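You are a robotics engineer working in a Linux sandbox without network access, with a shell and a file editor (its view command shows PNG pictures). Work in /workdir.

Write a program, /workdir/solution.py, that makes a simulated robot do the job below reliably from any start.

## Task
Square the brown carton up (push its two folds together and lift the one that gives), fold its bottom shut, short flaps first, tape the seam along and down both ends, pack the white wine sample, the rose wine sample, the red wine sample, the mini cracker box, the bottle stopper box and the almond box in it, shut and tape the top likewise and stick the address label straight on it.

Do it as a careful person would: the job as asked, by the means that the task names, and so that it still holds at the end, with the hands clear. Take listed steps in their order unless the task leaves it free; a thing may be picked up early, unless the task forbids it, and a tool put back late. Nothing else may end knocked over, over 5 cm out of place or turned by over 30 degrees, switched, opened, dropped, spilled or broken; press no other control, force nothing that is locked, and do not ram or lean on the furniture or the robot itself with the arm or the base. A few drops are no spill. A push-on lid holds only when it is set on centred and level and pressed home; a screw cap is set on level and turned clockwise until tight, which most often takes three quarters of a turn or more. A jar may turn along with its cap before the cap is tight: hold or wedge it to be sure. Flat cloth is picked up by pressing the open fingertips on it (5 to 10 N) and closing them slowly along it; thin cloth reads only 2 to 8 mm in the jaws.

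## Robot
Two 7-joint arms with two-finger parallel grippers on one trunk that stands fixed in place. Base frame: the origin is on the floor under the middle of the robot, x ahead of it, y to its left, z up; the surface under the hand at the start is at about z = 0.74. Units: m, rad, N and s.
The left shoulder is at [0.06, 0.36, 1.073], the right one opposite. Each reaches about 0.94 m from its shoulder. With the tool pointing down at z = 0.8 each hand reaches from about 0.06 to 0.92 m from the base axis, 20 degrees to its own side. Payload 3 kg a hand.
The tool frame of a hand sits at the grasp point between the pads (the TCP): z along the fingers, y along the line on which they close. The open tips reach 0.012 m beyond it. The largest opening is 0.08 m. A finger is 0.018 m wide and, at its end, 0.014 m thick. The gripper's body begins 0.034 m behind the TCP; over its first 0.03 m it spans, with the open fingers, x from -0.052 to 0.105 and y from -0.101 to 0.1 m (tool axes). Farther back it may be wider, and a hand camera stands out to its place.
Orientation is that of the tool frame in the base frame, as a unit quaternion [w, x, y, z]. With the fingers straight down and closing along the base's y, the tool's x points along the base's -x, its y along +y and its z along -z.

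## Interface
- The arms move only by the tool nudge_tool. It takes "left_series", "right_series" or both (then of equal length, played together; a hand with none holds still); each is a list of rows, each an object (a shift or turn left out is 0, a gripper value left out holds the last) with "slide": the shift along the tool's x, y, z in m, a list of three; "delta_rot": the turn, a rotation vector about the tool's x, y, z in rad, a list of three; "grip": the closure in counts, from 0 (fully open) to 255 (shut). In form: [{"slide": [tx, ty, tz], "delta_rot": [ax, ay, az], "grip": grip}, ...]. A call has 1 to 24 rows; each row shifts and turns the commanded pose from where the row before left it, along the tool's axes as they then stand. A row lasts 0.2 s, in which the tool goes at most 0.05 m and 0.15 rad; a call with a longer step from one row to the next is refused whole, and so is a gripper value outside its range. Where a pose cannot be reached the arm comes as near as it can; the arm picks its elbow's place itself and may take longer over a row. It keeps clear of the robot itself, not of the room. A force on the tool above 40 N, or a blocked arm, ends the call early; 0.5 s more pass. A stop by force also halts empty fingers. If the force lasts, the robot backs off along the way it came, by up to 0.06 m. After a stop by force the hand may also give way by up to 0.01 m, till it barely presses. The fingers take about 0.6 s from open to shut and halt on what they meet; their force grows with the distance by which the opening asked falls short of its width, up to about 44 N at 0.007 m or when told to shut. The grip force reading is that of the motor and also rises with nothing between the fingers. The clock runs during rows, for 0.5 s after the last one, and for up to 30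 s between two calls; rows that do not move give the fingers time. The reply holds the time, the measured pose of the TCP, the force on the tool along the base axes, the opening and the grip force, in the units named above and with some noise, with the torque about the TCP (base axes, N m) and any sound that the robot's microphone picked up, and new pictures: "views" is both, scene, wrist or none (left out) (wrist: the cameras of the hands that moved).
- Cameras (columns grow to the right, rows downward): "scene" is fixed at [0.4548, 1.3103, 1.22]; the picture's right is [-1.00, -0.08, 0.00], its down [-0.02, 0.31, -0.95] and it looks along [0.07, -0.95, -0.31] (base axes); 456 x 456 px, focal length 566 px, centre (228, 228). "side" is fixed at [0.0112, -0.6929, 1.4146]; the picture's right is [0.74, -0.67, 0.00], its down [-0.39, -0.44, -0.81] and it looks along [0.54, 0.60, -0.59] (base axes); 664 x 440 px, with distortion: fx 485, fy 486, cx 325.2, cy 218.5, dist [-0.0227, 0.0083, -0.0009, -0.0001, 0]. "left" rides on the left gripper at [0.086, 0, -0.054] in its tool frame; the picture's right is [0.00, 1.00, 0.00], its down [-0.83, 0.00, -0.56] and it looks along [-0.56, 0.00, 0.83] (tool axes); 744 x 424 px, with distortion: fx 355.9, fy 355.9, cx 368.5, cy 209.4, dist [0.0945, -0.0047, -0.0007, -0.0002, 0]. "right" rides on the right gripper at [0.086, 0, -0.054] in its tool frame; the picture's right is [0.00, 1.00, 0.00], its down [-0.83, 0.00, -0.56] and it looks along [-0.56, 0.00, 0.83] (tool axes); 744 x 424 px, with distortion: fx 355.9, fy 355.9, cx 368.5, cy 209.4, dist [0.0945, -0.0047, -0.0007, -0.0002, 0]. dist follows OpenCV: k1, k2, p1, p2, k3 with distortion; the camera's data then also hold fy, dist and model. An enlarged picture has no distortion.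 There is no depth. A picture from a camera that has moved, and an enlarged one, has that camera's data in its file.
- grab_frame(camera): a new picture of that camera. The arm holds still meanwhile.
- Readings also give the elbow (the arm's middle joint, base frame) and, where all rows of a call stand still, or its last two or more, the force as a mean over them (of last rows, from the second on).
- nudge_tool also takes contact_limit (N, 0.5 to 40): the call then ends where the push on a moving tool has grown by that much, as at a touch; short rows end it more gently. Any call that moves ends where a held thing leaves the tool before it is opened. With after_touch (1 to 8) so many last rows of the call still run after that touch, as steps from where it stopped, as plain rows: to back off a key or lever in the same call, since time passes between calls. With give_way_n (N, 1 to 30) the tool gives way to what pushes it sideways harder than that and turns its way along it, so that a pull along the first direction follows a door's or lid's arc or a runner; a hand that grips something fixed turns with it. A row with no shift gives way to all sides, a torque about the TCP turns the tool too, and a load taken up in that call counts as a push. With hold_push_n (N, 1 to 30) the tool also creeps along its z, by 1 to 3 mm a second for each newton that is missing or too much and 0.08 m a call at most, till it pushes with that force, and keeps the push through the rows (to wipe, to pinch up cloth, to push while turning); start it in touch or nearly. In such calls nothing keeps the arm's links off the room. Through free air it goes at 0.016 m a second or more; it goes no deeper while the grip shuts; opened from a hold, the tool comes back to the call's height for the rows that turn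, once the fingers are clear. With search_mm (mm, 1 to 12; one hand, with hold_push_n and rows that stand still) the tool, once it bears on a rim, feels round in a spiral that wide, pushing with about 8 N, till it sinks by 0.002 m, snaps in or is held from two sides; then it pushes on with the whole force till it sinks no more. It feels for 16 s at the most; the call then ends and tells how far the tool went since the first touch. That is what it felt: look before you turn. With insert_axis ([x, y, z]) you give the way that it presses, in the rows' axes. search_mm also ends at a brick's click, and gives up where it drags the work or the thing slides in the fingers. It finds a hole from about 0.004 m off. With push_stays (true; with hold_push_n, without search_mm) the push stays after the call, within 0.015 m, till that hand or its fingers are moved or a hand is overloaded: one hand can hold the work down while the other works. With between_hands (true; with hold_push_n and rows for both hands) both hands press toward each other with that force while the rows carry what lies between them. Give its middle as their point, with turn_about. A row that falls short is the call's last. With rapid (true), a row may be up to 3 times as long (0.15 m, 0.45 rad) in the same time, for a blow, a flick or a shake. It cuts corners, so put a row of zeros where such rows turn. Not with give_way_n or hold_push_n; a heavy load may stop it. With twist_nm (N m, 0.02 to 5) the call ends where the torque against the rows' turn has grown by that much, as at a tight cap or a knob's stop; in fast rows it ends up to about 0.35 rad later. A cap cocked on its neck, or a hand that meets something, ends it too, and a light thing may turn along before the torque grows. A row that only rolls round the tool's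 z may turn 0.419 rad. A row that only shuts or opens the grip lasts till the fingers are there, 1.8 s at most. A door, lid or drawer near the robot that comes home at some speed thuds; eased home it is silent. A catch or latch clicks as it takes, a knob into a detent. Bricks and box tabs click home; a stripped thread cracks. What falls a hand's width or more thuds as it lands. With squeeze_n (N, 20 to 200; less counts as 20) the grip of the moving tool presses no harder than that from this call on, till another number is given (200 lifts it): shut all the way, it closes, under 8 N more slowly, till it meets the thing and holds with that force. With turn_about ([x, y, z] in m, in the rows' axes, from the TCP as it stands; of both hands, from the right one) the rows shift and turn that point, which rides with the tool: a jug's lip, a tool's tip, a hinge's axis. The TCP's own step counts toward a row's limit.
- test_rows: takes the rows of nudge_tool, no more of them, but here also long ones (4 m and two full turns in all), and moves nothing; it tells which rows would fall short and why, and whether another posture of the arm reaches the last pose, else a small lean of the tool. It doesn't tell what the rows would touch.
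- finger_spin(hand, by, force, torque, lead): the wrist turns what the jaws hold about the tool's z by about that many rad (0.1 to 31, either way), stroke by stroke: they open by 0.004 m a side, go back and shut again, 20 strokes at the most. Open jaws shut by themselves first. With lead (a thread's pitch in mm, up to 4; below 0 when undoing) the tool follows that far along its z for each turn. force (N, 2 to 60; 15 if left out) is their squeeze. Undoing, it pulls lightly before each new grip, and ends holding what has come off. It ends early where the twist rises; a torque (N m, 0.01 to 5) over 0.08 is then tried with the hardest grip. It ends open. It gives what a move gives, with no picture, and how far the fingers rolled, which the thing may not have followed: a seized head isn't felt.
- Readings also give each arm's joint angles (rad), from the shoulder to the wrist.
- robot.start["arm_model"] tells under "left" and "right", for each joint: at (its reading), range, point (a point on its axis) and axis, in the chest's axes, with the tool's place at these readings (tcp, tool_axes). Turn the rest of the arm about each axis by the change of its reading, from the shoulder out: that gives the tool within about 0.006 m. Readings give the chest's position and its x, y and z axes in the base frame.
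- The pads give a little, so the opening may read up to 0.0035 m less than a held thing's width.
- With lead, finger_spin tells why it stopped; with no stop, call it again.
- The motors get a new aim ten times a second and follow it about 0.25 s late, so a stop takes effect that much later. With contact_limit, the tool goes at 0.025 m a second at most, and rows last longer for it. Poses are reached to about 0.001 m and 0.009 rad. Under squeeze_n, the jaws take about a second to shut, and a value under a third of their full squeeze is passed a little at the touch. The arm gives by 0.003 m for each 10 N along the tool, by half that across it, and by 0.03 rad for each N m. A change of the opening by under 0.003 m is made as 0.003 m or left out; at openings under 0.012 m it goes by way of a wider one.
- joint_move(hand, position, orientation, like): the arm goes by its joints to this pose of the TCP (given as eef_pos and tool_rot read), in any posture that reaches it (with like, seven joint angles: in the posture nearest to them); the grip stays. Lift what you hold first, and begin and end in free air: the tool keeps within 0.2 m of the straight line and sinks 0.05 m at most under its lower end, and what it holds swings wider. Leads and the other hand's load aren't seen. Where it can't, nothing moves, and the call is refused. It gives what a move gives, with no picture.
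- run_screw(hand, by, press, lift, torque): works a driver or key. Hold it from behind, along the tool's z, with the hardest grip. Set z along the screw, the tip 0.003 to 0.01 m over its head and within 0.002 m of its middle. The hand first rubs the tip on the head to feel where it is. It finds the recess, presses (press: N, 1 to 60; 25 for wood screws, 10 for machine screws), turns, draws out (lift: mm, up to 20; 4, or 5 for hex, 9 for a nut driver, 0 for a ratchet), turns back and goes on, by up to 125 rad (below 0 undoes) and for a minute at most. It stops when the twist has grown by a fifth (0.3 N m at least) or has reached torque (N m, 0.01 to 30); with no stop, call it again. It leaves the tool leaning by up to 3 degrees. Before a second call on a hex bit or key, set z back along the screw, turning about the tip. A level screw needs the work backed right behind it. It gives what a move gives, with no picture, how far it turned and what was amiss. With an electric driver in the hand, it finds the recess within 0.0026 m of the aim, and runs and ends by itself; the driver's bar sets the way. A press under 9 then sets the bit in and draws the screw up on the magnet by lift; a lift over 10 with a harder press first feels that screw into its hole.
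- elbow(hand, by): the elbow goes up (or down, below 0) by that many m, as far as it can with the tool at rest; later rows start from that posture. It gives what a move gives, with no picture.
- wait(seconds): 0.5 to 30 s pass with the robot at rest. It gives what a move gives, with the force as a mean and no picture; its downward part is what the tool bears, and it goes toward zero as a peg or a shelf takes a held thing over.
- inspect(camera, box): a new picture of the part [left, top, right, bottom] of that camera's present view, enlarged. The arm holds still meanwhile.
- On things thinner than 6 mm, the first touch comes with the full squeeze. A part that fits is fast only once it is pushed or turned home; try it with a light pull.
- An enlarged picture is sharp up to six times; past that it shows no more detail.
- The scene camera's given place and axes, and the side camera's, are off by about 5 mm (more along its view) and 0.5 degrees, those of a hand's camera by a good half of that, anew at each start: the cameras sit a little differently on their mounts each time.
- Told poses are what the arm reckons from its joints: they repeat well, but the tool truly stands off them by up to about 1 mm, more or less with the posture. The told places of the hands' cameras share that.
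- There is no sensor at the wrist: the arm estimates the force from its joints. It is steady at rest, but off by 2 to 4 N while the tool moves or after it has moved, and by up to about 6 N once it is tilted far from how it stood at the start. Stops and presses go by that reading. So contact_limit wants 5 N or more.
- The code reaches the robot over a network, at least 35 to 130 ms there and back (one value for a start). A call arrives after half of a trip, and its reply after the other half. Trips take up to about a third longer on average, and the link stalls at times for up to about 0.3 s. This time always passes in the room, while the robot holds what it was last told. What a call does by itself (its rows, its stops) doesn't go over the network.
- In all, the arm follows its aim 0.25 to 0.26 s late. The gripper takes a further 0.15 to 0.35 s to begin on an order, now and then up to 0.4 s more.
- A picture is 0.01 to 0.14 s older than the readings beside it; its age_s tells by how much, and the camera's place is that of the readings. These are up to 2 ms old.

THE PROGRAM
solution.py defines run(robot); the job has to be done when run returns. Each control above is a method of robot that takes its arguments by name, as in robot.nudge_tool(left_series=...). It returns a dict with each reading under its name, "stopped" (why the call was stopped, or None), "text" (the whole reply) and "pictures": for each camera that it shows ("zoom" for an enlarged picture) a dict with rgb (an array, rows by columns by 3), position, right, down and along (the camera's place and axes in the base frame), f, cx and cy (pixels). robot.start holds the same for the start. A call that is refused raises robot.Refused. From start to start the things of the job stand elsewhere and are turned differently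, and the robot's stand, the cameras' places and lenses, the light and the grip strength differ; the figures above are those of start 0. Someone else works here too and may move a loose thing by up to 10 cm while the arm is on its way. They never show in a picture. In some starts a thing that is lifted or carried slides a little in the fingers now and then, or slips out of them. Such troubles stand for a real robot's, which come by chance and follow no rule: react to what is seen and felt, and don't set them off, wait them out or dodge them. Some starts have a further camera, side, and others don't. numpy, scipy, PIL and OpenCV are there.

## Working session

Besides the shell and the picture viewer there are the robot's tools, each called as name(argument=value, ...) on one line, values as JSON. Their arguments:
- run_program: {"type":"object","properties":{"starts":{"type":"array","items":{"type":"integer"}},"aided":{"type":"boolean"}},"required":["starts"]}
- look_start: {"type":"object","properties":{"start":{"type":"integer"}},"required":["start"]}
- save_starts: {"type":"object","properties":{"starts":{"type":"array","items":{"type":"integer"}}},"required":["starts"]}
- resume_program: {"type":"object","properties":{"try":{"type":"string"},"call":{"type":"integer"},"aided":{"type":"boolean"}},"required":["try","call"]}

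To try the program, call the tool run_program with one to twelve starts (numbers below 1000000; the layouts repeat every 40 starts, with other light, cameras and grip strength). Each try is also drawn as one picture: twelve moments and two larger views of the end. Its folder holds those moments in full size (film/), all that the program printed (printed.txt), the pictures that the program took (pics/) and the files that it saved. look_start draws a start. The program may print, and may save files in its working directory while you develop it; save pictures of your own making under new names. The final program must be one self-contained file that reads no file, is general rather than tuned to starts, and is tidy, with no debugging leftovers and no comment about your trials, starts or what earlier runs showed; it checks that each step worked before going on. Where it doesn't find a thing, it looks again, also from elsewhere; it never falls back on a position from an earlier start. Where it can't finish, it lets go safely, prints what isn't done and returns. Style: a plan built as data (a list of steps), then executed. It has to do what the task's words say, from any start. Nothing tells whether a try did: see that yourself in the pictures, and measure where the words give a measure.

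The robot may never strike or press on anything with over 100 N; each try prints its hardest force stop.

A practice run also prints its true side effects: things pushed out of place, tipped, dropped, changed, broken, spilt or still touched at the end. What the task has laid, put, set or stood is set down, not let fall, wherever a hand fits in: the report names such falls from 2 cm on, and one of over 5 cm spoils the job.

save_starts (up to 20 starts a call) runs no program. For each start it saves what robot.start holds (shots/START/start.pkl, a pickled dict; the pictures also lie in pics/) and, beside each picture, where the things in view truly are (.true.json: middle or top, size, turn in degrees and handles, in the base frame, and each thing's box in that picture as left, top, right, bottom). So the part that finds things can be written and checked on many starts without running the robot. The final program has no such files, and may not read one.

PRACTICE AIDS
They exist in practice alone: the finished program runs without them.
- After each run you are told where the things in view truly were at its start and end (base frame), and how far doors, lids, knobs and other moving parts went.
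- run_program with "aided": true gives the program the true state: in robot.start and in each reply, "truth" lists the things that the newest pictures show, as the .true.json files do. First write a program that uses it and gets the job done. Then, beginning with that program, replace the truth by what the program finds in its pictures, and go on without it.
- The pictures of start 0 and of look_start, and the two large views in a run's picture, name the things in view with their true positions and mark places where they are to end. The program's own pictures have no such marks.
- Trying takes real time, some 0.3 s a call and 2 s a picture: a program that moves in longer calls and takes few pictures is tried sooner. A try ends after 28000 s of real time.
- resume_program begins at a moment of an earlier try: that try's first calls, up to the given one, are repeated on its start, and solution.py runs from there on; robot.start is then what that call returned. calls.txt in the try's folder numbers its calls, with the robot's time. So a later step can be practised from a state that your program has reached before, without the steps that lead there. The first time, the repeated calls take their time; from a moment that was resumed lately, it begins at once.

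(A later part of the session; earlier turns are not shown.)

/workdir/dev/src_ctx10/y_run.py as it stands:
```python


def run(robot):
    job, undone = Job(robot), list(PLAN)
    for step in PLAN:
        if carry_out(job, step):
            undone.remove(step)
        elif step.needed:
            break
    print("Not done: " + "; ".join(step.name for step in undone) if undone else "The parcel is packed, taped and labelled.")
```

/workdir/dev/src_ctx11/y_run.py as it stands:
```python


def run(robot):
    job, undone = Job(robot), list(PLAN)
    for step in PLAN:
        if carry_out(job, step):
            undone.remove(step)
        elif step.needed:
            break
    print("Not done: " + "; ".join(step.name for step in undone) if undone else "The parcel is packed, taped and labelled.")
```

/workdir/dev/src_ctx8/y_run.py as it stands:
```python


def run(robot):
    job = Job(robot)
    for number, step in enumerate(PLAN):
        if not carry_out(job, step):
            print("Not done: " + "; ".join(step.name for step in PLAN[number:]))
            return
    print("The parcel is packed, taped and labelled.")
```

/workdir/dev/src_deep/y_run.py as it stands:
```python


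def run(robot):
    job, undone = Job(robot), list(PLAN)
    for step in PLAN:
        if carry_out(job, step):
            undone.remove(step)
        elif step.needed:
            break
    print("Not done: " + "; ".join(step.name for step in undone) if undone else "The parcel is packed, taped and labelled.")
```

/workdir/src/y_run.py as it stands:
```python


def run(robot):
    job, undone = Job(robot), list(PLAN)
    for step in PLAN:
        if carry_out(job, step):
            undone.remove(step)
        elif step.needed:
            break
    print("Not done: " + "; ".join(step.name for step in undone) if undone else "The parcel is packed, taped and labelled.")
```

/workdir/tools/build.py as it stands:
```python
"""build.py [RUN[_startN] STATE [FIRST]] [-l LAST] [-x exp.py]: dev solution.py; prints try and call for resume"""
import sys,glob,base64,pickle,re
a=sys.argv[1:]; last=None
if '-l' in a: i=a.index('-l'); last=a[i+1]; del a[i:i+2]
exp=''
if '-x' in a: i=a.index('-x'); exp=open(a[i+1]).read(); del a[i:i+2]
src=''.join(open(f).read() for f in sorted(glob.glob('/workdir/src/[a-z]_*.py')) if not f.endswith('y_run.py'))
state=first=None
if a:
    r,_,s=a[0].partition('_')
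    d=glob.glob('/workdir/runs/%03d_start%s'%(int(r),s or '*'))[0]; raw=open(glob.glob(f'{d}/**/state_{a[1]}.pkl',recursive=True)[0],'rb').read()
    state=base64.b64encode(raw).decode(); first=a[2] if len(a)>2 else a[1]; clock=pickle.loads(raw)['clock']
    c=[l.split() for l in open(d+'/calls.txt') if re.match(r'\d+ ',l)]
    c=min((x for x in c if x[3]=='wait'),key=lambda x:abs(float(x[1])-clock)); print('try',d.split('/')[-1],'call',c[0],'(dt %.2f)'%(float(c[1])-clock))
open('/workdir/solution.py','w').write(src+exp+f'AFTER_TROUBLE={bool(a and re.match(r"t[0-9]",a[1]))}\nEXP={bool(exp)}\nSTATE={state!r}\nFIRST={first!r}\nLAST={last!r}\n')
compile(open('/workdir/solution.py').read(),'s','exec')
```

```bash
cd /workdir && python3 tools/build.py && rm -rf dev/src_ctx12 && cp -r src dev/src_ctx12
```

```text
(no output)
```

run_program(starts=[43,1,8,3,0,16,17,18,19,20], aided=true)

```text
start 43: the program ran to its end; ended at 516 s after 263 calls; force stops 0; side effects: none; picture: runs/090_start43/film.png
truly, at the start (base frame, m): brown carton middle [0.574, 0.198, 0.742], turned -85.0 degrees; white wine sample middle [0.407, 0.44, 0.758], turned -103.0 degrees; brown carton inside top [0.529, 0.195, 0.828], turned -85.0 degrees; rose wine sample middle [0.773, 0.521, 0.758], turned 79.0 degrees; red wine sample middle [0.584, 0.409, 0.758], turned 122.0 degrees; mini cracker box middle [0.739, 0.39, 0.757], turned 109.0 degrees; bottle stopper box middle [0.624, 0.545, 0.756], turned -175.0 degrees; almond box middle [0.81, 0.28, 0.755], turned -96.0 degrees; address label middle [0.654, -0.342, 0.815], turned -85.0 degrees; brown carton back wall middle [0.588, 0.029, 0.752], turned to 178.0 degrees (shut 90.0, open 0.0); brown carton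 right wall middle [0.591, -0.006, 0.745], turned to 2.0 degrees (shut 90.0, open 0.0); brown carton left bottom flap middle [0.481, 0.226, 0.749], turned to 0.0 degrees (shut 90.0, open 0.0); brown carton back top flap middle [0.681, 0.037, 0.752], turned to 0.0 degrees (shut 90.0, open 0.0); brown carton right top flap middle [0.68, 0.002, 0.745], turned to -0.0 degrees (shut 90.0, open 0.0); red tape gun middle [0.625, -0.188, 0.769], turned 5.0 degrees; brown carton back bottom flap middle [0.494, 0.021, 0.752], turned to 0.0 degrees (shut 90.0, open 0.0)
truly, at the end (base frame, m): brown carton middle [0.526, 0.272, 0.876], turned -176.0 degrees; white wine sample middle [0.407, 0.44, 0.758], turned -103.0 degrees; brown carton inside top [0.531, 0.185, 0.921], turned -176.0 degrees; rose wine sample middle [0.773, 0.521, 0.758], turned 79.0 degrees; red wine sample middle [0.584, 0.409, 0.758], turned 122.0 degrees; mini cracker box middle [0.739, 0.39, 0.757], turned 109.0 degrees; bottle stopper box middle [0.624, 0.545, 0.756], turned -175.0 degrees; almond box middle [0.81, 0.28, 0.755], turned -96.0 degrees; address label middle [0.654, -0.342, 0.815], turned -85.0 degrees; brown carton front bottom flap middle [0.528, 0.237, 0.953], turned to 52.9 degrees (shut 90.0, open 0.0); brown carton right bottom flap middle [0.453, 0.18, 0.925], turned to 87.7 degrees (shut 90.0, open 0.0); brown carton right wall middle [0.41, 0.177, 0.876], turned to 89.7 degrees (shut 90.0, open 0.0); brown carton left bottom flap middle [0.61, 0.19, 0.925], turned to 87.7 degrees (shut 90.0, open 0.0); brown carton back bottom flap middle [0.534, 0.133, 0.953], turned to 52.9 degrees (shut 90.0, open 0.0); brown carton front top flap middle [0.526, 0.271, 0.783], turned to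 1.1 degrees (shut 90.0, open 0.0); brown carton left wall middle [0.653, 0.193, 0.876], turned to 89.7 degrees (shut 90.0, open 0.0)
truly, parts that move: brown carton back wall turns from 90 (shut) to 0 (open) degrees: 178 at the start, 45.6 to 178 on the way, 90.3 at the end; brown carton right wall turns from 90 (shut) to 0 (open) degrees: 2 at the start, 2 to 134.4 on the way, 89.7 at the end; brown carton left bottom flap turns from 90 (shut) to 0 (open) degrees: 0 at the start, 0 to 122.5 on the way, 87.7 at the end; brown carton back top flap turns from 90 (shut) to 0 (open) degrees: 0 at the start, -0.1 to 1.3 on the way, 1.3 at the end; brown carton right top flap turns from 90 (shut) to 0 (open) degrees: -0 at the start, -0 to -0 on the way, 0 at the end; brown carton back bottom flap turns from 90 (shut) to 0 (open) degrees: 0 at the start, -2.8 to 90.3 on the way, 52.9 at the end; brown carton right bottom flap turns from 90 (shut) to 0 (open) degrees: -0 at the start, -0 to 118.5 on the way, 87.7 at the end; brown carton left top flap turns from 90 (shut) to 0 (open) degrees: 0 at the start, 0 to 0 on the way, -0 at the end
tape the bottom: stopped in row 15 (right hand): the held thing left the tool; the commanded pose is now the measured one
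The tape gun has slid in the hand, and is taken anew.
tape the bottom: stopped in row 7 (right hand): the held thing left the tool; the commanded pose is now the measured one
tape the bottom: the tape gun cannot be got at
tape the bottom: the tape gun cannot be got at
tape the bottom: the tape gun cannot be got at
tape the bottom: the tape gun cannot be got at
tape the bottom: the tape gun cannot be got at
tape the bottom: the tape gun cannot be got at
tape the bottom: the tape gun cannot be got at
tape the bottom: the tape gun cannot be got at

start 1: the program ran to its end; ended at 1604 s after 808 calls; force stops 0; side effects: none; picture: runs/090_start1/film.png
truly, at the start (base frame, m): brown carton middle [0.494, -0.044, 0.742], turned -94.0 degrees; white wine sample middle [0.416, 0.172, 0.758], turned 27.0 degrees; brown carton inside top [0.449, -0.041, 0.828], turned -94.0 degrees; rose wine sample middle [0.555, 0.137, 0.758], turned 42.0 degrees; red wine sample middle [0.727, 0.171, 0.758], turned 58.0 degrees; mini cracker box middle [0.575, 0.282, 0.757], turned -118.0 degrees; bottle stopper box middle [0.49, 0.395, 0.756], turned 162.0 degrees; almond box middle [0.68, 0.338, 0.755], turned 25.0 degrees; address label middle [0.578, -0.606, 0.815], turned -87.0 degrees; brown carton back top flap middle [0.577, -0.219, 0.752], turned to 0.0 degrees (shut 90.0, open 0.0); red tape gun middle [0.64, -0.373, 0.769], turned 20.0 degrees; brown carton right top flap middle [0.571, -0.254, 0.745], turned to -0.0 degrees (shut 90.0, open 0.0); brown carton back wall middle [0.483, -0.213, 0.752], turned to 178.0 degrees (shut 90.0, open 0.0); brown carton right wall middle [0.481, -0.249, 0.745], turned to 2.0 degrees (shut 90.0, open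 0.0); brown carton front top flap middle [0.588, -0.05, 0.742], turned to 0.0 degrees (shut 90.0, open 0.0); brown carton left top flap middle [0.586, -0.014, 0.749], turned to 0.0 degrees (shut 90.0, open 0.0)
truly, at the end (base frame, m): brown carton middle [0.529, 0.28, 0.792], turned -3.0 degrees; white wine sample middle [0.622, 0.168, 0.765], turned -92.0 degrees; brown carton inside top [0.525, 0.194, 0.748], turned -3.0 degrees; rose wine sample middle [0.426, 0.177, 0.765], turned 87.0 degrees; red wine sample middle [0.586, 0.172, 0.765], turned -92.0 degrees; mini cracker box middle [0.465, 0.176, 0.764], turned 87.0 degrees; almond box middle [0.525, 0.189, 0.79], turned -93.0 degrees; address label middle [0.532, 0.152, 0.845], turned -91.0 degrees; brown carton front top flap middle [0.527, 0.237, 0.843], turned to 90.2 degrees (shut 90.0, open 0.0); brown carton left top flap middle [0.447, 0.197, 0.839], turned to 89.9 degrees (shut 90.0, open 0.0); label feeder middle [0.604, -0.605, 0.777], turned -87.0 degrees; brown carton left wall middle [0.404, 0.199, 0.792], turned to 89.8 degrees (shut 90.0, open 0.0); brown carton back top flap middle [0.524, 0.15, 0.843], turned to 90.2 degrees (shut 90.0, open 0.0); brown carton right top flap middle [0.604, 0.19, 0.839], turned to 89.9 degrees (shut 90.0, open 0.0)
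truly, parts that move: brown carton back top flap turns from 90 (shut) to 0 (open) degrees: 0 at the start, 0 to 90.3 on the way, 90.2 at the end; brown carton right top flap turns from 90 (shut) to 0 (open) degrees: -0 at the start, -0 to 119.9 on the way, 89.9 at the end; brown carton back wall turns from 90 (shut) to 0 (open) degrees: 178 at the start, 45 to 178 on the way, 90.2 at the end; brown carton right wall turns from 90 (shut) to 0 (open) degrees: 2 at the start, 2 to 135 on the way, 89.8 at the end; brown carton front top flap turns from 90 (shut) to 0 (open) degrees: 0 at the start, -2.3 to 90.3 on the way, 90.2 at the end; brown carton left top flap turns from 90 (shut) to 0 (open) degrees: 0 at the start, -1.5 to 119.7 on the way, 89.9 at the end; brown carton back bottom flap turns from 90 (shut) to 0 (open) degrees: 0 at the start, -2.9 to 90.3 on the way, 90 at the end; brown carton right bottom flap turns from 90 (shut) to 0 (open) degrees: -0 at the start, -0 to 118.7 on the way, 89.7 at the end
tape the bottom: the right hand fell short by 0.045 m and 0.18 rad
tape the bottom: the right hand fell short by 0.025 m and 0.08 rad
tape the bottom: the right hand fell short by 0.051 m and 0.21 rad
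pack the rose wine sample: stopped in row 13 (left hand): the held thing left the tool; the commanded pose is now the measured one
pack the red wine sample: stopped in row 7 (left hand): the held thing left the tool; the commanded pose is now the measured one
The tape gun has slid in the hand, and is taken anew.
tape the top: the tape has a gap

start 8: the program ran to its end; ended at 1215 s after 612 calls; force stops 1, the hardest at 40 N; side effects: none; picture: runs/090_start8/film.png
truly, at the start (base frame, m): brown carton middle [0.523, 0.191, 0.742], turned -55.0 degrees; white wine sample middle [0.365, 0.31, 0.758], turned 90.0 degrees; brown carton inside top [0.487, 0.165, 0.828], turned -55.0 degrees; rose wine sample middle [0.336, 0.483, 0.758], turned 66.0 degrees; red wine sample middle [0.486, 0.579, 0.758], turned -79.0 degrees; mini cracker box middle [0.472, 0.442, 0.757], turned 86.0 degrees; bottle stopper box middle [0.749, 0.255, 0.756], turned -120.0 degrees; almond box middle [0.67, 0.506, 0.755], turned -95.0 degrees; address label middle [0.537, -0.383, 0.815], turned -62.0 degrees; brown carton back bottom flap middle [0.544, -0.003, 0.752], turned to 0.0 degrees (shut 90.0, open 0.0); brown carton right bottom flap middle [0.567, -0.029, 0.745], turned to -0.0 degrees (shut 90.0, open 0.0); brown carton back wall middle [0.621, 0.051, 0.752], turned to 178.0 degrees (shut 90.0, open 0.0); brown carton front bottom flap middle [0.446, 0.137, 0.742], turned to 0.0 degrees (shut 90.0, open 0.0); brown carton back top flap middle [0.697, 0.105, 0.752], turned to 0.0 degrees (shut 90.0, open 0.0); brown carton left bottom flap middle [0.429, 0.168, 0.749], turned to 0.0 degrees (shut 90.0, open 0.0); red tape gun middle [0.674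, -0.146, 0.769], turned 0.0 degrees
truly, at the end (base frame, m): brown carton middle [0.528, 0.246, 0.792], turned 0.0 degrees; white wine sample middle [0.624, 0.14, 0.765], turned -90.0 degrees; brown carton inside top [0.528, 0.159, 0.748], turned 0.0 degrees; rose wine sample middle [0.428, 0.139, 0.765], turned -90.0 degrees; red wine sample middle [0.588, 0.141, 0.765], turned 90.0 degrees; mini cracker box middle [0.467, 0.141, 0.764], turned -90.0 degrees; bottle stopper box middle [0.53, 0.156, 0.759], turned 89.0 degrees; almond box middle [0.528, 0.14, 0.79], turned 90.0 degrees; address label middle [0.535, 0.118, 0.846], turned -89.0 degrees; label feeder middle [0.56, -0.37, 0.777], turned -62.0 degrees; brown carton front top flap middle [0.528, 0.203, 0.843], turned to 90.2 degrees (shut 90.0, open 0.0); brown carton left top flap middle [0.449, 0.159, 0.839], turned to 89.9 degrees (shut 90.0, open 0.0)
truly, parts that move: brown carton back bottom flap turns from 90 (shut) to 0 (open) degrees: 0 at the start, -2.7 to 90.3 on the way, 90 at the end; brown carton right bottom flap turns from 90 (shut) to 0 (open) degrees: -0 at the start, -0.1 to 119.7 on the way, 89.7 at the end; brown carton back wall turns from 90 (shut) to 0 (open) degrees: 178 at the start, 45.4 to 178 on the way, 90.1 at the end; brown carton front bottom flap turns from 90 (shut) to 0 (open) degrees: 0 at the start, -1.5 to 90.3 on the way, 90 at the end; brown carton back top flap turns from 90 (shut) to 0 (open) degrees: 0 at the start, 0 to 90.3 on the way, 90.2 at the end; brown carton left bottom flap turns from 90 (shut) to 0 (open) degrees: 0 at the start, 0 to 121 on the way, 89.7 at the end; brown carton left top flap turns from 90 (shut) to 0 (open) degrees: 0 at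 the start, -1.5 to 121.3 on the way, 89.9 at the end; brown carton front top flap turns from 90 (shut) to 0 (open) degrees: 0 at the start, -1.5 to 90.3 on the way, 90.2 at the end
tape the bottom: stopped in row 6 (right hand): the held thing left the tool; the commanded pose is now the measured one
pack the white wine sample: stopped in row 11 (left hand): the held thing left the tool; the commanded pose is now the measured one
fold the top shut: stopped in row 11 (left hand): the force on the tool passed its limit at 40 N (the readings are from after the stop); the commanded pose is now the measured one

start 3: the program ran to its end; ended at 1000 s after 507 calls; force stops 0; side effects: none; picture: runs/090_start3/film.png
truly, at the start (base frame, m): brown carton middle [0.574, 0.198, 0.742], turned -85.0 degrees; white wine sample middle [0.407, 0.44, 0.758], turned -103.0 degrees; brown carton inside top [0.529, 0.195, 0.828], turned -85.0 degrees; rose wine sample middle [0.773, 0.521, 0.758], turned 79.0 degrees; red wine sample middle [0.584, 0.409, 0.758], turned 122.0 degrees; mini cracker box middle [0.739, 0.39, 0.757], turned 109.0 degrees; bottle stopper box middle [0.624, 0.545, 0.756], turned -175.0 degrees; almond box middle [0.81, 0.28, 0.755], turned -96.0 degrees; address label middle [0.654, -0.342, 0.815], turned -85.0 degrees; brown carton back bottom flap middle [0.494, 0.021, 0.752], turned to 0.0 degrees (shut 90.0, open 0.0); brown carton right bottom flap middle [0.501, -0.013, 0.745], turned to -0.0 degrees (shut 90.0, open 0.0); brown carton back wall middle [0.588, 0.029, 0.752], turned to 178.0 degrees (shut 90.0, open 0.0); brown carton front bottom flap middle [0.48, 0.191, 0.742], turned to 0.0 degrees (shut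 90.0, open 0.0); brown carton back top flap middle [0.681, 0.037, 0.752], turned to 0.0 degrees (shut 90.0, open 0.0); brown carton left bottom flap middle [0.481, 0.226, 0.749], turned to 0.0 degrees (shut 90.0, open 0.0); brown carton left wall middle [0.571, 0.233, 0.749], turned to 2.0 degrees (shut 90.0, open 0.0)
truly, at the end (base frame, m): brown carton middle [0.529, 0.294, 0.792], turned -1.0 degrees; white wine sample middle [0.626, 0.184, 0.765], turned 89.0 degrees; brown carton inside top [0.527, 0.207, 0.748], turned -1.0 degrees; rose wine sample middle [0.432, 0.188, 0.765], turned -91.0 degrees; red wine sample middle [0.59, 0.187, 0.765], turned 89.0 degrees; mini cracker box middle [0.471, 0.188, 0.764], turned 89.0 degrees; bottle stopper box middle [0.53, 0.188, 0.759], turned 89.0 degrees; almond box middle [0.53, 0.189, 0.79], turned 89.0 degrees; address label middle [0.533, 0.164, 0.845], turned -89.0 degrees; brown carton front top flap middle [0.528, 0.25, 0.843], turned to 90.2 degrees (shut 90.0, open 0.0); brown carton left top flap middle [0.45, 0.208, 0.839], turned to 89.9 degrees (shut 90.0, open 0.0); brown carton left wall middle [0.406, 0.209, 0.792], turned to 89.5 degrees (shut 90.0, open 0.0); brown carton back top flap middle [0.528, 0.163, 0.843], turned to 90.2 degrees (shut 90.0, open 0.0); brown carton right top flap middle [0.607, 0.205, 0.839], turned to 89.9 degrees (shut 90.0, open 0.0)
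truly, parts that move: brown carton back bottom flap turns from 90 (shut) to 0 (open) degrees: 0 at the start, -2.7 to 90.3 on the way, 90 at the end; brown carton right bottom flap turns from 90 (shut) to 0 (open) degrees: -0 at the start, -0 to 120.4 on the way, 89.7 at the end; brown carton back wall turns from 90 (shut) to 0 (open) degrees: 178 at the start, 45 to 178 on the way, 90.5 at the end; brown carton front bottom flap turns from 90 (shut) to 0 (open) degrees: 0 at the start, -1.5 to 90.3 on the way, 90 at the end; brown carton back top flap turns from 90 (shut) to 0 (open) degrees: 0 at the start, -0.1 to 90.3 on the way, 90.2 at the end; brown carton left bottom flap turns from 90 (shut) to 0 (open) degrees: 0 at the start, 0 to 120 on the way, 89.7 at the end; brown carton left wall turns from 90 (shut) to 0 (open) degrees: 2 at the start, 2 to 113.1 on the way, 89.5 at the end; brown carton left top flap turns from 90 (shut) to 0 (open) degrees: 0 at the start, -1.5 to 119.2 on the way, 89.9 at the end

start 0: the program ran to its end; ended at 1129 s after 542 calls; force stops 0; side effects: none; picture: runs/090_start0/film.png
truly, at the start (base frame, m): brown carton middle [0.475, 0.146, 0.742], turned -84.0 degrees; white wine sample middle [0.635, 0.31, 0.758], turned -8.0 degrees; brown carton inside top [0.431, 0.142, 0.828], turned -84.0 degrees; rose wine sample middle [0.698, 0.016, 0.758], turned 163.0 degrees; red wine sample middle [0.795, 0.149, 0.758], turned -98.0 degrees; mini cracker box middle [0.629, 0.478, 0.757], turned -26.0 degrees; bottle stopper box middle [0.515, 0.422, 0.756], turned 83.0 degrees; almond box middle [0.8, 0.382, 0.755], turned 174.0 degrees; address label middle [0.428, -0.456, 0.815], turned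 -63.0 degrees; brown carton back wall middle [0.492, -0.023, 0.752], turned to 178.0 degrees (shut 90.0, open 0.0); brown carton back top flap middle [0.585, -0.013, 0.752], turned to 0.0 degrees (shut 90.0, open 0.0); brown carton right top flap middle [0.585, -0.049, 0.745], turned to -0.0 degrees (shut 90.0, open 0.0); brown carton right wall middle [0.495, -0.058, 0.745], turned to 2.0 degrees (shut 90.0, open 0.0); brown carton back bottom flap middle [0.399, -0.032, 0.752], turned to 0.0 degrees (shut 90.0, open 0.0); brown carton right bottom flap middle [0.406, -0.066, 0.745], turned to -0.0 degrees (shut 90.0, open 0.0); brown carton front top flap middle [0.569, 0.156, 0.742], turned to 0.0 degrees (shut 90.0, open 0.0)
truly, at the end (base frame, m): brown carton middle [0.527, 0.267, 0.792], turned 0.0 degrees; white wine sample middle [0.627, 0.161, 0.765], turned -89.0 degrees; brown carton inside top [0.528, 0.18, 0.748], turned 0.0 degrees; rose wine sample middle [0.429, 0.158, 0.765], turned 90.0 degrees; red wine sample middle [0.59, 0.164, 0.765], turned 91.0 degrees; mini cracker box middle [0.468, 0.16, 0.764], turned -90.0 degrees; bottle stopper box middle [0.532, 0.161, 0.759], turned -90.0 degrees; almond box middle [0.529, 0.161, 0.79], turned -90.0 degrees; address label middle [0.536, 0.137, 0.845], turned -89.0 degrees; label feeder middle [0.452, -0.445, 0.777], turned -63.0 degrees; brown carton front top flap middle [0.528, 0.224, 0.843], turned to 90.2 degrees (shut 90.0, open 0.0); brown carton left top flap middle [0.449, 0.18, 0.839], turned to 89.9 degrees (shut 90.0, open 0.0); brown carton left wall middle [0.406, 0.179, 0.792], turned to 89.8 degrees (shut 90.0, open 0.0)
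truly, parts that move: brown carton back wall turns from 90 (shut) to 0 (open) degrees: 178 at the start, 45 to 178 on the way, 90.2 at the end; brown carton back top flap turns from 90 (shut) to 0 (open) degrees: 0 at the start, 0 to 90.3 on the way, 90.1 at the end; brown carton right top flap turns from 90 (shut) to 0 (open) degrees: -0 at the start, -0 to 119.2 on the way, 89.9 at the end; brown carton right wall turns from 90 (shut) to 0 (open) degrees: 2 at the start, 2 to 135 on the way, 89.8 at the end; brown carton back bottom flap turns from 90 (shut) to 0 (open) degrees: 0 at the start, -2.9 to 90.3 on the way, 90 at the end; brown carton right bottom flap turns from 90 (shut) to 0 (open) degrees: -0 at the start, -0 to 120.2 on the way, 89.7 at the end; brown carton front top flap turns from 90 (shut) to 0 (open) degrees: 0 at the start, -0.9 to 90.3 on the way, 90.2 at the end; brown carton left top flap turns from 90 (shut) to 0 (open) degrees: 0 at the start, -1.5 to 120.6 on the way, 89.9 at the end

start 16: the program ran to its end; ended at 1247 s after 623 calls; force stops 1, the hardest at 40 N; side effects: none; picture: runs/090_start16/film.png
truly, at the start (base frame, m): brown carton middle [0.501, 0.098, 0.742], turned -88.0 degrees; white wine sample middle [0.402, 0.272, 0.758], turned -129.0 degrees; brown carton inside top [0.456, 0.097, 0.828], turned -88.0 degrees; rose wine sample middle [0.474, 0.468, 0.758], turned -44.0 degrees; red wine sample middle [0.742, 0.32, 0.758], turned -12.0 degrees; mini cracker box middle [0.34, 0.404, 0.757], turned -63.0 degrees; bottle stopper box middle [0.481, 0.262, 0.756], turned 91.0 degrees; almond box middle [0.669, 0.414, 0.755], turned -38.0 degrees; address label middle [0.552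, -0.445, 0.815], turned -88.0 degrees; brown carton back top flap middle [0.6, -0.068, 0.752], turned to 0.0 degrees (shut 90.0, open 0.0); brown carton back wall middle [0.506, -0.071, 0.752], turned to 178.0 degrees (shut 90.0, open 0.0); brown carton front top flap middle [0.594, 0.101, 0.742], turned to 0.0 degrees (shut 90.0, open 0.0); brown carton left top flap middle [0.589, 0.136, 0.749], turned to 0.0 degrees (shut 90.0, open 0.0); brown carton right wall middle [0.507, -0.107, 0.745], turned to 2.0 degrees (shut 90.0, open 0.0); brown carton left bottom flap middle [0.41, 0.131, 0.749], turned to 0.0 degrees (shut 90.0, open 0.0); brown carton left wall middle [0.5, 0.134, 0.749], turned to 2.0 degrees (shut 90.0, open 0.0)
truly, at the end (base frame, m): brown carton middle [0.549, 0.275, 0.792], turned 1.0 degrees; white wine sample middle [0.647, 0.171, 0.765], turned 91.0 degrees; brown carton inside top [0.55, 0.188, 0.748], turned 1.0 degrees; rose wine sample middle [0.452, 0.169, 0.765], turned -89.0 degrees; red wine sample middle [0.611, 0.173, 0.765], turned 91.0 degrees; mini cracker box middle [0.491, 0.169, 0.764], turned 91.0 degrees; bottle stopper box middle [0.552, 0.17, 0.759], turned 92.0 degrees; almond box middle [0.55, 0.172, 0.79], turned -89.0 degrees; address label middle [0.556, 0.144, 0.845], turned -88.0 degrees; brown carton front top flap middle [0.549, 0.232, 0.843], turned to 90.2 degrees (shut 90.0, open 0.0); label feeder middle [0.578, -0.444, 0.777], turned -88.0 degrees; brown carton left top flap middle [0.471, 0.187, 0.839], turned to 89.9 degrees (shut 90.0, open 0.0); red tape gun middle [0.531, -0.292, 0.769], turned 1.0 degrees; brown carton left wall middle [0.428, 0.186, 0.792], turned to 89.9 degrees (shut 90.0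, open 0.0)
truly, parts that move: brown carton back top flap turns from 90 (shut) to 0 (open) degrees: 0 at the start, 0 to 90.3 on the way, 90.2 at the end; brown carton back wall turns from 90 (shut) to 0 (open) degrees: 178 at the start, 45 to 178 on the way, 90.1 at the end; brown carton front top flap turns from 90 (shut) to 0 (open) degrees: 0 at the start, -1.5 to 90.3 on the way, 90.2 at the end; brown carton left top flap turns from 90 (shut) to 0 (open) degrees: 0 at the start, -1.5 to 119 on the way, 89.9 at the end; brown carton right wall turns from 90 (shut) to 0 (open) degrees: 2 at the start, 2 to 135 on the way, 89.9 at the end; brown carton left bottom flap turns from 90 (shut) to 0 (open) degrees: 0 at the start, -0.3 to 120.1 on the way, 89.7 at the end; brown carton left wall turns from 90 (shut) to 0 (open) degrees: 2 at the start, 2 to 112.6 on the way, 89.9 at the end; brown carton back bottom flap turns from 90 (shut) to 0 (open) degrees: 0 at the start, -2.9 to 90.3 on the way, 90 at the end
make room: stopped in row 15 (left hand): the held thing left the tool; the commanded pose is now the measured one
square the carton up: stopped in row 9 (right hand): the force on the tool passed its limit at 40 N (the readings are from after the stop); the commanded pose is now the measured one
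pack the bottle stopper box: stopped in row 8 (left hand): the arm was blocked (forearm on something outside); the commanded pose is now the measured one

start 17: the program ran to its end; ended at 1006 s after 517 calls; force stops 0; side effects: none; picture: runs/090_start17/film.png
truly, at the start (base frame, m): brown carton middle [0.586, 0.125, 0.742], turned -85.0 degrees; white wine sample middle [0.475, 0.311, 0.758], turned 8.0 degrees; brown carton inside top [0.541, 0.121, 0.828], turned -85.0 degrees; rose wine sample middle [0.778, 0.334, 0.758], turned 144.0 degrees; red wine sample middle [0.786, 0.188, 0.758], turned 31.0 degrees; mini cracker box middle [0.574, 0.312, 0.757], turned 73.0 degrees; bottle stopper box middle [0.674, 0.443, 0.756], turned 146.0 degrees; almond box middle [0.558, 0.47, 0.755], turned 27.0 degrees; address label middle [0.666, -0.416, 0.815], turned -85.0 degrees; brown carton right wall middle [0.603, -0.08, 0.745], turned to 2.0 degrees (shut 90.0, open 0.0); brown carton back wall middle [0.6, -0.045, 0.752], turned to 178.0 degrees (shut 90.0, open 0.0); red tape gun middle [0.637, -0.262, 0.769], turned 5.0 degrees; brown carton right bottom flap middle [0.513, -0.087, 0.745], turned to -0.0 degrees (shut 90.0, open 0.0); brown carton back top flap middle [0.693, -0.037, 0.752], turned to 0.0 degrees (shut 90.0, open 0.0); brown carton back bottom flap middle [0.506, -0.053, 0.752], turned to 0.0 degrees (shut 90.0, open 0.0); label feeder middle [0.692, -0.413, 0.777], turned -85.0 degrees
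truly, at the end (base frame, m): brown carton middle [0.56, 0.252, 0.792], turned -1.0 degrees; white wine sample middle [0.656, 0.146, 0.765], turned -89.0 degrees; brown carton inside top [0.558, 0.165, 0.748], turned -1.0 degrees; rose wine sample middle [0.459, 0.148, 0.765], turned 89.0 degrees; red wine sample middle [0.62, 0.147, 0.765], turned 91.0 degrees; mini cracker box middle [0.498, 0.146, 0.764], turned -91.0 degrees; bottle stopper box middle [0.56, 0.146, 0.759], turned 89.0 degrees; almond box middle [0.558, 0.145, 0.79], turned -91.0 degrees; address label middle [0.567, 0.122, 0.845], turned -89.0 degrees; brown carton front top flap middle [0.559, 0.208, 0.843], turned to 90.2 degrees (shut 90.0, open 0.0); brown carton left top flap middle [0.48, 0.166, 0.839], turned to 89.9 degrees (shut 90.0, open 0.0)
truly, parts that move: brown carton right wall turns from 90 (shut) to 0 (open) degrees: 2 at the start, 2 to 135 on the way, 89.7 at the end; brown carton back wall turns from 90 (shut) to 0 (open) degrees: 178 at the start, 45 to 178 on the way, 90.3 at the end; brown carton right bottom flap turns from 90 (shut) to 0 (open) degrees: -0 at the start, -0 to 119 on the way, 89.7 at the end; brown carton back top flap turns from 90 (shut) to 0 (open) degrees: 0 at the start, -0.1 to 90.3 on the way, 90.2 at the end; brown carton back bottom flap turns from 90 (shut) to 0 (open) degrees: 0 at the start, -2.8 to 90.3 on the way, 90 at the end; brown carton left wall turns from 90 (shut) to 0 (open) degrees: 2 at the start, 2 to 112.9 on the way, 89.7 at the end; brown carton left top flap turns from 90 (shut) to 0 (open) degrees: 0 at the start, -1.4 to 119.5 on the way, 89.9 at the end; brown carton left bottom flap turns from 90 (shut) to 0 (open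) degrees: 0 at the start, 0 to 120.1 on the way, 89.7 at the end

start 18: the program ran to its end; ended at 2487 s after 1228 calls; force stops 0; side effects: none; picture: runs/090_start18/film.png
truly, at the start (base frame, m): brown carton middle [0.561, 0.073, 0.742], turned -80.0 degrees; white wine sample middle [0.515, 0.255, 0.758], turned 168.0 degrees; brown carton inside top [0.518, 0.066, 0.828], turned -80.0 degrees; rose wine sample middle [0.797, 0.03, 0.758], turned -12.0 degrees; red wine sample middle [0.754, 0.193, 0.758], turned -116.0 degrees; mini cracker box middle [0.545, 0.393, 0.757], turned 21.0 degrees; bottle stopper box middle [0.789, 0.359, 0.756], turned -11.0 degrees; almond box middle [0.855, 0.271, 0.755], turned -54.0 degrees; address label middle [0.658, -0.566, 0.815], turned -108.0 degrees; brown carton back top flap middle [0.683, -0.078, 0.752], turned to 0.0 degrees (shut 90.0, open 0.0); brown carton back wall middle [0.591, -0.094, 0.752], turned to 178.0 degrees (shut 90.0, open 0.0); brown carton right wall middle [0.597, -0.129, 0.745], turned to 2.0 degrees (shut 90.0, open 0.0); brown carton left top flap middle [0.644, 0.123, 0.749], turned to 0.0 degrees (shut 90.0, open 0.0); brown carton left wall middle [0.555, 0.108, 0.749], turned to 2.0 degrees (shut 90.0, open 0.0); brown carton right bottom flap middle [0.508, -0.144, 0.745], turned to -0.0 degrees (shut 90.0, open 0.0); brown carton back bottom flap middle [0.498, -0.11, 0.752], turned to 0.0 degrees (shut 90.0, open 0.0)
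truly, at the end (base frame, m): brown carton middle [0.537, 0.228, 0.792], turned 1.0 degrees; white wine sample middle [0.636, 0.124, 0.765], turned -89.0 degrees; brown carton inside top [0.539, 0.141, 0.748], turned 1.0 degrees; rose wine sample middle [0.46, 0.142, 0.765], turned 59.0 degrees; red wine sample middle [0.6, 0.125, 0.765], turned -89.0 degrees; mini cracker box middle [0.541, 0.139, 0.764], turned -83.0 degrees; bottle stopper box middle [0.541, 0.131, 0.8], turned 91.0 degrees; almond box middle [0.538, 0.134, 0.831], turned -89.0 degrees; address label middle [0.658, -0.566, 0.815], turned -108.0 degrees; brown carton front top flap middle [0.538, 0.185, 0.846], turned to 85.8 degrees (shut 90.0, open 0.0); brown carton left top flap middle [0.46, 0.14, 0.84], turned to 89.5 degrees (shut 90.0, open 0.0)
truly, parts that move: brown carton back top flap turns from 90 (shut) to 0 (open) degrees: 0 at the start, -0.1 to 87 on the way, 84.6 at the end; brown carton back wall turns from 90 (shut) to 0 (open) degrees: 178 at the start, 45 to 178 on the way, 89.8 at the end; brown carton right wall turns from 90 (shut) to 0 (open) degrees: 2 at the start, 2 to 135 on the way, 90.2 at the end; brown carton left top flap turns from 90 (shut) to 0 (open) degrees: 0 at the start, 0 to 120.5 on the way, 89.5 at the end; brown carton left wall turns from 90 (shut) to 0 (open) degrees: 2 at the start, 2 to 111.7 on the way, 90.2 at the end; brown carton right bottom flap turns from 90 (shut) to 0 (open) degrees: -0 at the start, -0 to 119.2 on the way, 89.7 at the end; brown carton back bottom flap turns from 90 (shut) to 0 (open) degrees: 0 at the start, -2.8 to 90.3 on the way, 90 at the end; brown carton left bottom flap turns from 90 (shut) to 0 (open) degrees: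 0 at the start, 0 to 121.4 on the way, 89.7 at the end
tape the top: the tape has a gap
tape the top: the tape has a gap
tape the top: the tape has a gap
tape the top: the tape has a gap
tape the top: the tape has a gap
tape the top: the tape has a gap
tape the top: the tape has a gap
tape the top: the tape has a gap
tape the top: the tape has a gap
tape the top: the tape has a gap

start 19: the program ran to its end; ended at 1067 s after 556 calls; force stops 0; side effects: none; picture: runs/090_start19/film.png
truly, at the start (base frame, m): brown carton middle [0.577, 0.131, 0.742], turned -87.0 degrees; white wine sample middle [0.433, 0.336, 0.758], turned -139.0 degrees; brown carton inside top [0.533, 0.129, 0.828], turned -87.0 degrees; rose wine sample middle [0.567, 0.331, 0.758], turned 28.0 degrees; red wine sample middle [0.656, 0.547, 0.758], turned -166.0 degrees; mini cracker box middle [0.462, 0.537, 0.757], turned 100.0 degrees; bottle stopper box middle [0.725, 0.36, 0.756], turned -32.0 degrees; almond box middle [0.767, 0.228, 0.755], turned -41.0 degrees; address label middle [0.606, -0.435, 0.815], turned -114.0 degrees; brown carton back bottom flap middle [0.492, -0.044, 0.752], turned to 0.0 degrees (shut 90.0, open 0.0); brown carton back wall middle [0.586, -0.039, 0.752], turned to 178.0 degrees (shut 90.0, open 0.0); red tape gun middle [0.525, -0.238, 0.769], turned -5.0 degrees; brown carton front bottom flap middle [0.484, 0.126, 0.742], turned to 0.0 degrees (shut 90.0, open 0.0); brown carton left bottom flap middle [0.486, 0.161, 0.749], turned to 0.0 degrees (shut 90.0, open 0.0); brown carton back top flap middle [0.68, -0.034, 0.752], turned to 0.0 degrees (shut 90.0, open 0.0); brown carton left wall middle [0.575, 0.166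, 0.749], turned to 2.0 degrees (shut 90.0, open 0.0)
truly, at the end (base frame, m): brown carton middle [0.541, 0.272, 0.792], turned -2.0 degrees; white wine sample middle [0.634, 0.162, 0.765], turned 88.0 degrees; brown carton inside top [0.539, 0.185, 0.748], turned -2.0 degrees; rose wine sample middle [0.439, 0.168, 0.765], turned -92.0 degrees; red wine sample middle [0.598, 0.164, 0.765], turned 88.0 degrees; mini cracker box middle [0.478, 0.168, 0.764], turned -92.0 degrees; bottle stopper box middle [0.541, 0.167, 0.759], turned -93.0 degrees; almond box middle [0.539, 0.168, 0.79], turned -92.0 degrees; address label middle [0.546, 0.141, 0.845], turned -90.0 degrees; brown carton front top flap middle [0.54, 0.228, 0.843], turned to 90.2 degrees (shut 90.0, open 0.0); brown carton left top flap middle [0.46, 0.187, 0.839], turned to 89.9 degrees (shut 90.0, open 0.0); label feeder middle [0.63, -0.446, 0.777], turned -114.0 degrees; brown carton left wall middle [0.417, 0.189, 0.792], turned to 89.9 degrees (shut 90.0, open 0.0)
truly, parts that move: brown carton back bottom flap turns from 90 (shut) to 0 (open) degrees: 0 at the start, -2.9 to 90.3 on the way, 90 at the end; brown carton back wall turns from 90 (shut) to 0 (open) degrees: 178 at the start, 45.2 to 178 on the way, 90.1 at the end; brown carton front bottom flap turns from 90 (shut) to 0 (open) degrees: 0 at the start, -1.4 to 90.3 on the way, 90 at the end; brown carton left bottom flap turns from 90 (shut) to 0 (open) degrees: 0 at the start, 0 to 121.1 on the way, 89.7 at the end; brown carton back top flap turns from 90 (shut) to 0 (open) degrees: 0 at the start, -0.1 to 90.3 on the way, 90.2 at the end; brown carton left wall turns from 90 (shut) to 0 (open) degrees: 2 at the start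, 2 to 112 on the way, 89.9 at the end; brown carton left top flap turns from 90 (shut) to 0 (open) degrees: 0 at the start, -1.5 to 120 on the way, 89.9 at the end; brown carton front top flap turns from 90 (shut) to 0 (open) degrees: 0 at the start, -1.5 to 90.3 on the way, 90.2 at the end

start 20: the program ran to its end; ended at 1093 s after 560 calls; force stops 0; side effects: none; picture: runs/090_start20/film.png
truly, at the start (base frame, m): brown carton middle [0.623, -0.07, 0.742], turned -134.0 degrees; white wine sample middle [0.67, 0.315, 0.758], turned 144.0 degrees; brown carton inside top [0.591, -0.039, 0.828], turned -134.0 degrees; rose wine sample middle [0.554, 0.299, 0.758], turned -108.0 degrees; red wine sample middle [0.888, 0.209, 0.758], turned 13.0 degrees; mini cracker box middle [0.763, 0.157, 0.757], turned -61.0 degrees; bottle stopper box middle [0.592, 0.165, 0.756], turned -28.0 degrees; almond box middle [0.779, 0.278, 0.755], turned 15.0 degrees; address label middle [0.513, -0.606, 0.815], turned -90.0 degrees; brown carton back top flap middle [0.573, -0.257, 0.752], turned to 0.0 degrees (shut 90.0, open 0.0); brown carton right top flap middle [0.546, -0.28, 0.745], turned to -0.0 degrees (shut 90.0, open 0.0); red tape gun middle [0.628, -0.375, 0.769], turned -1.0 degrees; brown carton back wall middle [0.505, -0.192, 0.752], turned to 178.0 degrees (shut 90.0, open 0.0); brown carton right wall middle [0.481, -0.218, 0.745], turned to 2.0 degrees (shut 90.0, open 0.0); brown carton front top flap middle [0.69, -0.135, 0.742], turned to 0.0 degrees (shut 90.0, open 0.0); brown carton left top flap middle [0.712, -0.107, 0.749], turned to 0.0 degrees (shut 90.0, open 0.0)
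truly, at the end (base frame, m): brown carton middle [0.592, 0.21, 0.792], turned -5.0 degrees; white wine sample middle [0.681, 0.095, 0.765], turned 85.0 degrees; brown carton inside top [0.585, 0.123, 0.748], turned -5.0 degrees; rose wine sample middle [0.486, 0.112, 0.765], turned -95.0 degrees; red wine sample middle [0.645, 0.097, 0.765], turned -95.0 degrees; mini cracker box middle [0.525, 0.108, 0.764], turned -95.0 degrees; bottle stopper box middle [0.587, 0.105, 0.759], turned -95.0 degrees; almond box middle [0.586, 0.105, 0.79], turned -95.0 degrees; address label middle [0.59, 0.082, 0.845], turned -94.0 degrees; label feeder middle [0.539, -0.606, 0.777], turned -90.0 degrees; red tape gun middle [0.629, -0.375, 0.769], turned -1.0 degrees
truly, parts that move: brown carton back top flap turns from 90 (shut) to 0 (open) degrees: 0 at the start, 0 to 90.3 on the way, 90.1 at the end; brown carton right top flap turns from 90 (shut) to 0 (open) degrees: -0 at the start, -0.4 to 120.6 on the way, 89.9 at the end; brown carton back wall turns from 90 (shut) to 0 (open) degrees: 178 at the start, 45 to 178 on the way, 90.2 at the end; brown carton right wall turns from 90 (shut) to 0 (open) degrees: 2 at the start, 2 to 135 on the way, 89.8 at the end; brown carton front top flap turns from 90 (shut) to 0 (open) degrees: 0 at the start, -1.5 to 90.3 on the way, 90.2 at the end; brown carton left top flap turns from 90 (shut) to 0 (open) degrees: 0 at the start, -1.5 to 120.2 on the way, 89.9 at the end; brown carton back bottom flap turns from 90 (shut) to 0 (open) degrees: 0 at the start, -2.8 to 90.3 on the way, 90 at the end; brown carton left bottom flap turns from 90 (shut) to 0 (open) degrees: 0 at the start, 0 to 120.8 on the way, 89.7 at the end
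```

```bash
cd /workdir; sh tools/sum.sh 90
```

```text
=== 0 NOTE flaps 0.2 0.2 L4 NOTE felt -0.6 L3 NOTE wall 4 w0.0 snap Tok/ok##... Tok/ok#.... IN whi 97,-21,25 y0 t0 | ros -99,-23,25 y0 t0 | red 61,-18,25 y0 t0 | min -60,-22,24 y0 t0 | bot 3,-20,20 y0 t0 | alm 0,-20,51 y0 t0 NOTE flaps 0.1 0.3 L4 NOTE felt -0.7 L3 NOTE wall 4 w0.0 snap Tok/ok##### Tok/ok##### LABEL [ 3. -46. 2.] yaw 0.9 tilt 0 DONE
=== 1 NOTE flaps 0.2 0.3 L13 L14 L13 L11 L2 NOTE felt -4.0 
  !425 the right hand fell short by 0.045 m and 0.18 rad @tape_seam,draw_tape,roll_tape,round_corner snap L12 L11 L8 NOTE felt -2.8 
  !633 the right hand fell short by 0.051 m and 0.21 rad @tape_seam,draw_tape,roll_tape,round_corner snap SUPPRESSED the right hand fell short by 0.202 m and 0.50 rad L14 L13 L11 L10 L2 NOTE felt -3.8 L4 NOTE wall 6 w1.0 snap Tok/ok##... Tok/ok##... 
  !912 (left hand): the held thing left the tool @pack,put_in,carry 
  !1004 (left hand): the held thing left the tool @pack,put_in,carry IN whi 97,-22,25 y0 t0 | ros -98,-22,25 y0 t0 | red 61,-20,25 y0 t0 | min -59,-22,24 y0 t0 | bot 2,-21,20 y0 t0 | alm 0,-5,51 y0 t0 NOTE flaps 0.3 0.1 h-61.0 SLID h-62.0 
  !1377 the tape has a gap @tape_seam L12 L11 L9 L3 NOTE felt -3.4 L4 NOTE wall 7 w1.0 snap Tok/ok##### Tok/ok##### LABEL [ 2. -44. 2.] yaw 1.2 tilt 0 DONE
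=== 16 
  !99 (left hand): the held thing left the tool @make_room,clear_items,put_at,carry 
  !211 (right hand): the force on the tool passed its limit at 40 N  @square_up,squeeze_folds NOTE flaps 0.3 0.2 L4 NOTE felt -0.4 L4 NOTE wall 6 w0.1 snap Tok/ok#.... Tok/ok##... 
  !837 (left hand): the arm was blocked (forearm on something outside) @pack,take IN whi 97,-21,25 y0 t0 | ros -98,-20,25 y0 t0 | red 60,-18,25 y0 t0 | min -59,-20,24 y0 t0 | bot 2,-20,19 y1 t0 | alm 0,-18,50 y0 t0 REFUSED right [ 0.5511 -0.0823 1.12 ] it found no way there; NOTE flaps 0.1 0.1 L3 NOTE felt 0.2 L6 NOTE wall 7 w0.1 snap Tok/ok##### Tok/ok##### LABEL [ 2. -44. 2.] yaw 1.4 tilt 0 DONE
=== 17 NOTE flaps 0.1 0.2 L2 NOTE felt 0.4 L3 NOTE wall 4 w0.0 snap Tok/########....... Tok/ok#.... IN whi 97,-19,25 y1 t0 | ros -98,-20,25 y0 t0 | red 61,-18,25 y1 t0 | min -59,-21,24 y0 t0 | bot 2,-20,20 y0 t0 | alm 0,-20,51 y0 t0 NOTE flaps 0.1 0.2 L3 NOTE felt 0.4 L4 NOTE wall 5 w0.0 snap Tok/#######.####### Tok/ok##### LABEL [ 2. -45. 2.] yaw 1.6 tilt 0 DONE
=== 18 NOTE flaps 0.2 0.3 L5 NOTE felt -0.1 L3 NOTE wall 4 w0.0 snap Tok/ok#.... Tok/ok#.... IN whi 97,-21,25 y0 t0 | ros -78,0,25 y-30 t0 | red 61,-19,25 y0 t0 | min 2,-6,24 y6 t90 | bot 3,-20,61 y0 t0 | alm 0,-21,92 y0 t0 NOTE flaps 0.1 0.1 L17 L17 L15 L15 L14 NOTE felt -6.2 snap L2 NOTE wall 2 w0.0 snap T###.......##/ok##### T######.....#/ok##### 
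  !968 the tape has a gap @tape_seam T###.......##/ok##### T#######....#/ok##### L16 L16 L16 L15 L15 NOTE felt -10.6 snap L22 L21 L22 L21 L21 NOTE wall 61 w0.0 h-10.0 T###.......##/ok##### T#######....#/ok##### 
  !1119 the tape has a gap @tape_seam T####......##/ok##### T######.....#/ok##### L16 L17 L16 L16 L14 NOTE felt -9.4 snap L3 NOTE wall 3 w0.0 T###.......##/ok##### T######.....#/ok##### 
  !1300 the tape has a gap @tape_seam T###.......##/ok##### T######.....#/ok##### L16 L16 L16 L16 L15 NOTE felt -9.1 snap L21 L21 L21 L21 L21 NOTE wall 62 w0.0 h-8.8 T###.......##/ok##### T#######....#/ok##### 
  !1449 the tape has a gap @tape_seam T###.......##/ok##### T######.....#/ok##### L16 L16 L16 L16 L15 NOTE felt -9.7 snap L21 L22 L21 L21 L21 NOTE wall 61 w0.0 h-12.8 T###.......##/ok##### T######.....#/ok##### 
  !2159 the tape has a gap @tape_seam T###.......##/ok##### T######.....#/ok##### L16 L16 L16 L15 L14 NOTE felt -9.7 snap L3 NOTE wall 4 w0.0 T###.......##/ok##### T######.....#/ok##### 
  !2333 the tape has a gap @tape_seam T###.......##/ok##### T######.....#/ok##### L17 L16 L16 L15 L14 NOTE felt -10.6 snap L20 L21 L20 L20 L21 NOTE wall 60 w0.0 h-6.0 T###.......##/ok##### T######.....#/ok##### 
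  !2479 the tape has a gap @tape_seam GAVE UP
=== 19 NOTE flaps 0.2 0.2 L5 NOTE felt -1.7 L3 NOTE wall 6 w0.5 snap Tok/ok#.... Tok/ok##... IN whi 96,-21,25 y0 t0 | ros -97,-23,25 y0 t0 | red 60,-21,25 y0 t0 | min -58,-20,24 y0 t0 | bot 3,-19,19 y0 t0 | alm 1,-18,50 y0 t0 NOTE flaps 0.1 0.2 L4 NOTE felt -0.7 L4 NOTE wall 7 w0.5 snap Tok/ok##### Tok/ok##### LABEL [ 2. -44. 2.] yaw 0.9 tilt 0 DONE
=== 20 NOTE flaps 0.2 0.2 L3 NOTE felt -0.0 L3 NOTE wall 4 w0.0 snap Tok/ok##... Tok/ok#.... IN whi 96,-22,25 y0 t0 | ros -98,-21,25 y0 t0 | red 60,-23,25 y0 t0 | min -59,-21,24 y0 t0 | bot 2,-20,19 y0 t0 | alm 0,-20,50 y0 t0 NOTE flaps 0.3 0.2 L4 NOTE felt 0.1 L4 NOTE wall 5 w0.0 snap Tok/ok##### Tok/ok##### LABEL [ 3. -44. 2.] yaw 0.9 tilt 0 DONE
=== 3 NOTE flaps 0.2 0.3 L3 NOTE felt 0.6 L3 NOTE wall 5 w1.0 snap Tok/ok#.... Tok/ok#.... IN whi 96,-24,25 y0 t0 | ros -97,-22,25 y0 t0 | red 60,-21,25 y0 t0 | min -58,-22,24 y0 t0 | bot 1,-20,19 y0 t0 | alm 0,-20,50 y0 t0 NOTE flaps 0.1 0.2 L3 NOTE felt -0.2 L4 NOTE wall 7 w1.0 snap Tok/ok##### Tok/ok##### LABEL [ 1. -43. 2.] yaw 1.3 tilt 0 DONE
=== 43 NOTE flaps 0.3 0.2 
  !287 (right hand): the held thing left the tool @tape_seam,draw_tape,carry h-69.0 SLID h-70.0 
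  !361 (right hand): the held thing left the tool @tape_seam,put_at,carry 
  !407 the tape gun cannot be got at @tape_seam,put_gun_away 
  !507 the tape gun cannot be got at @tape_seam,put_gun_away GAVE UP
=== 8 NOTE flaps 0.2 0.2 
  !350 (right hand): the held thing left the tool @tape_seam,draw_tape,carry L5 NOTE felt -1.1 L4 NOTE wall 6 w1.0 snap Tok/ok#.... Tok/ok#.... 
  !573 (left hand): the held thing left the tool @pack,put_in,carry IN whi 96,-21,25 y0 t0 | ros -99,-21,25 y0 t0 | red 60,-20,25 y0 t0 | min -59,-20,24 y0 t0 | bot 2,-5,19 y0 t0 | alm 1,-21,50 y0 t0 
  !963 (left hand): the force on the tool passed its limit at 40 N  @fold_flaps,crease_long_flap NOTE flaps 0.1 0.2 L4 NOTE felt -0.5 L4 NOTE wall 5 w1.0 snap Tok/ok##### Tok/ok##### LABEL [ 2. -43. 3.] yaw 0.8 tilt 3 DONE
```

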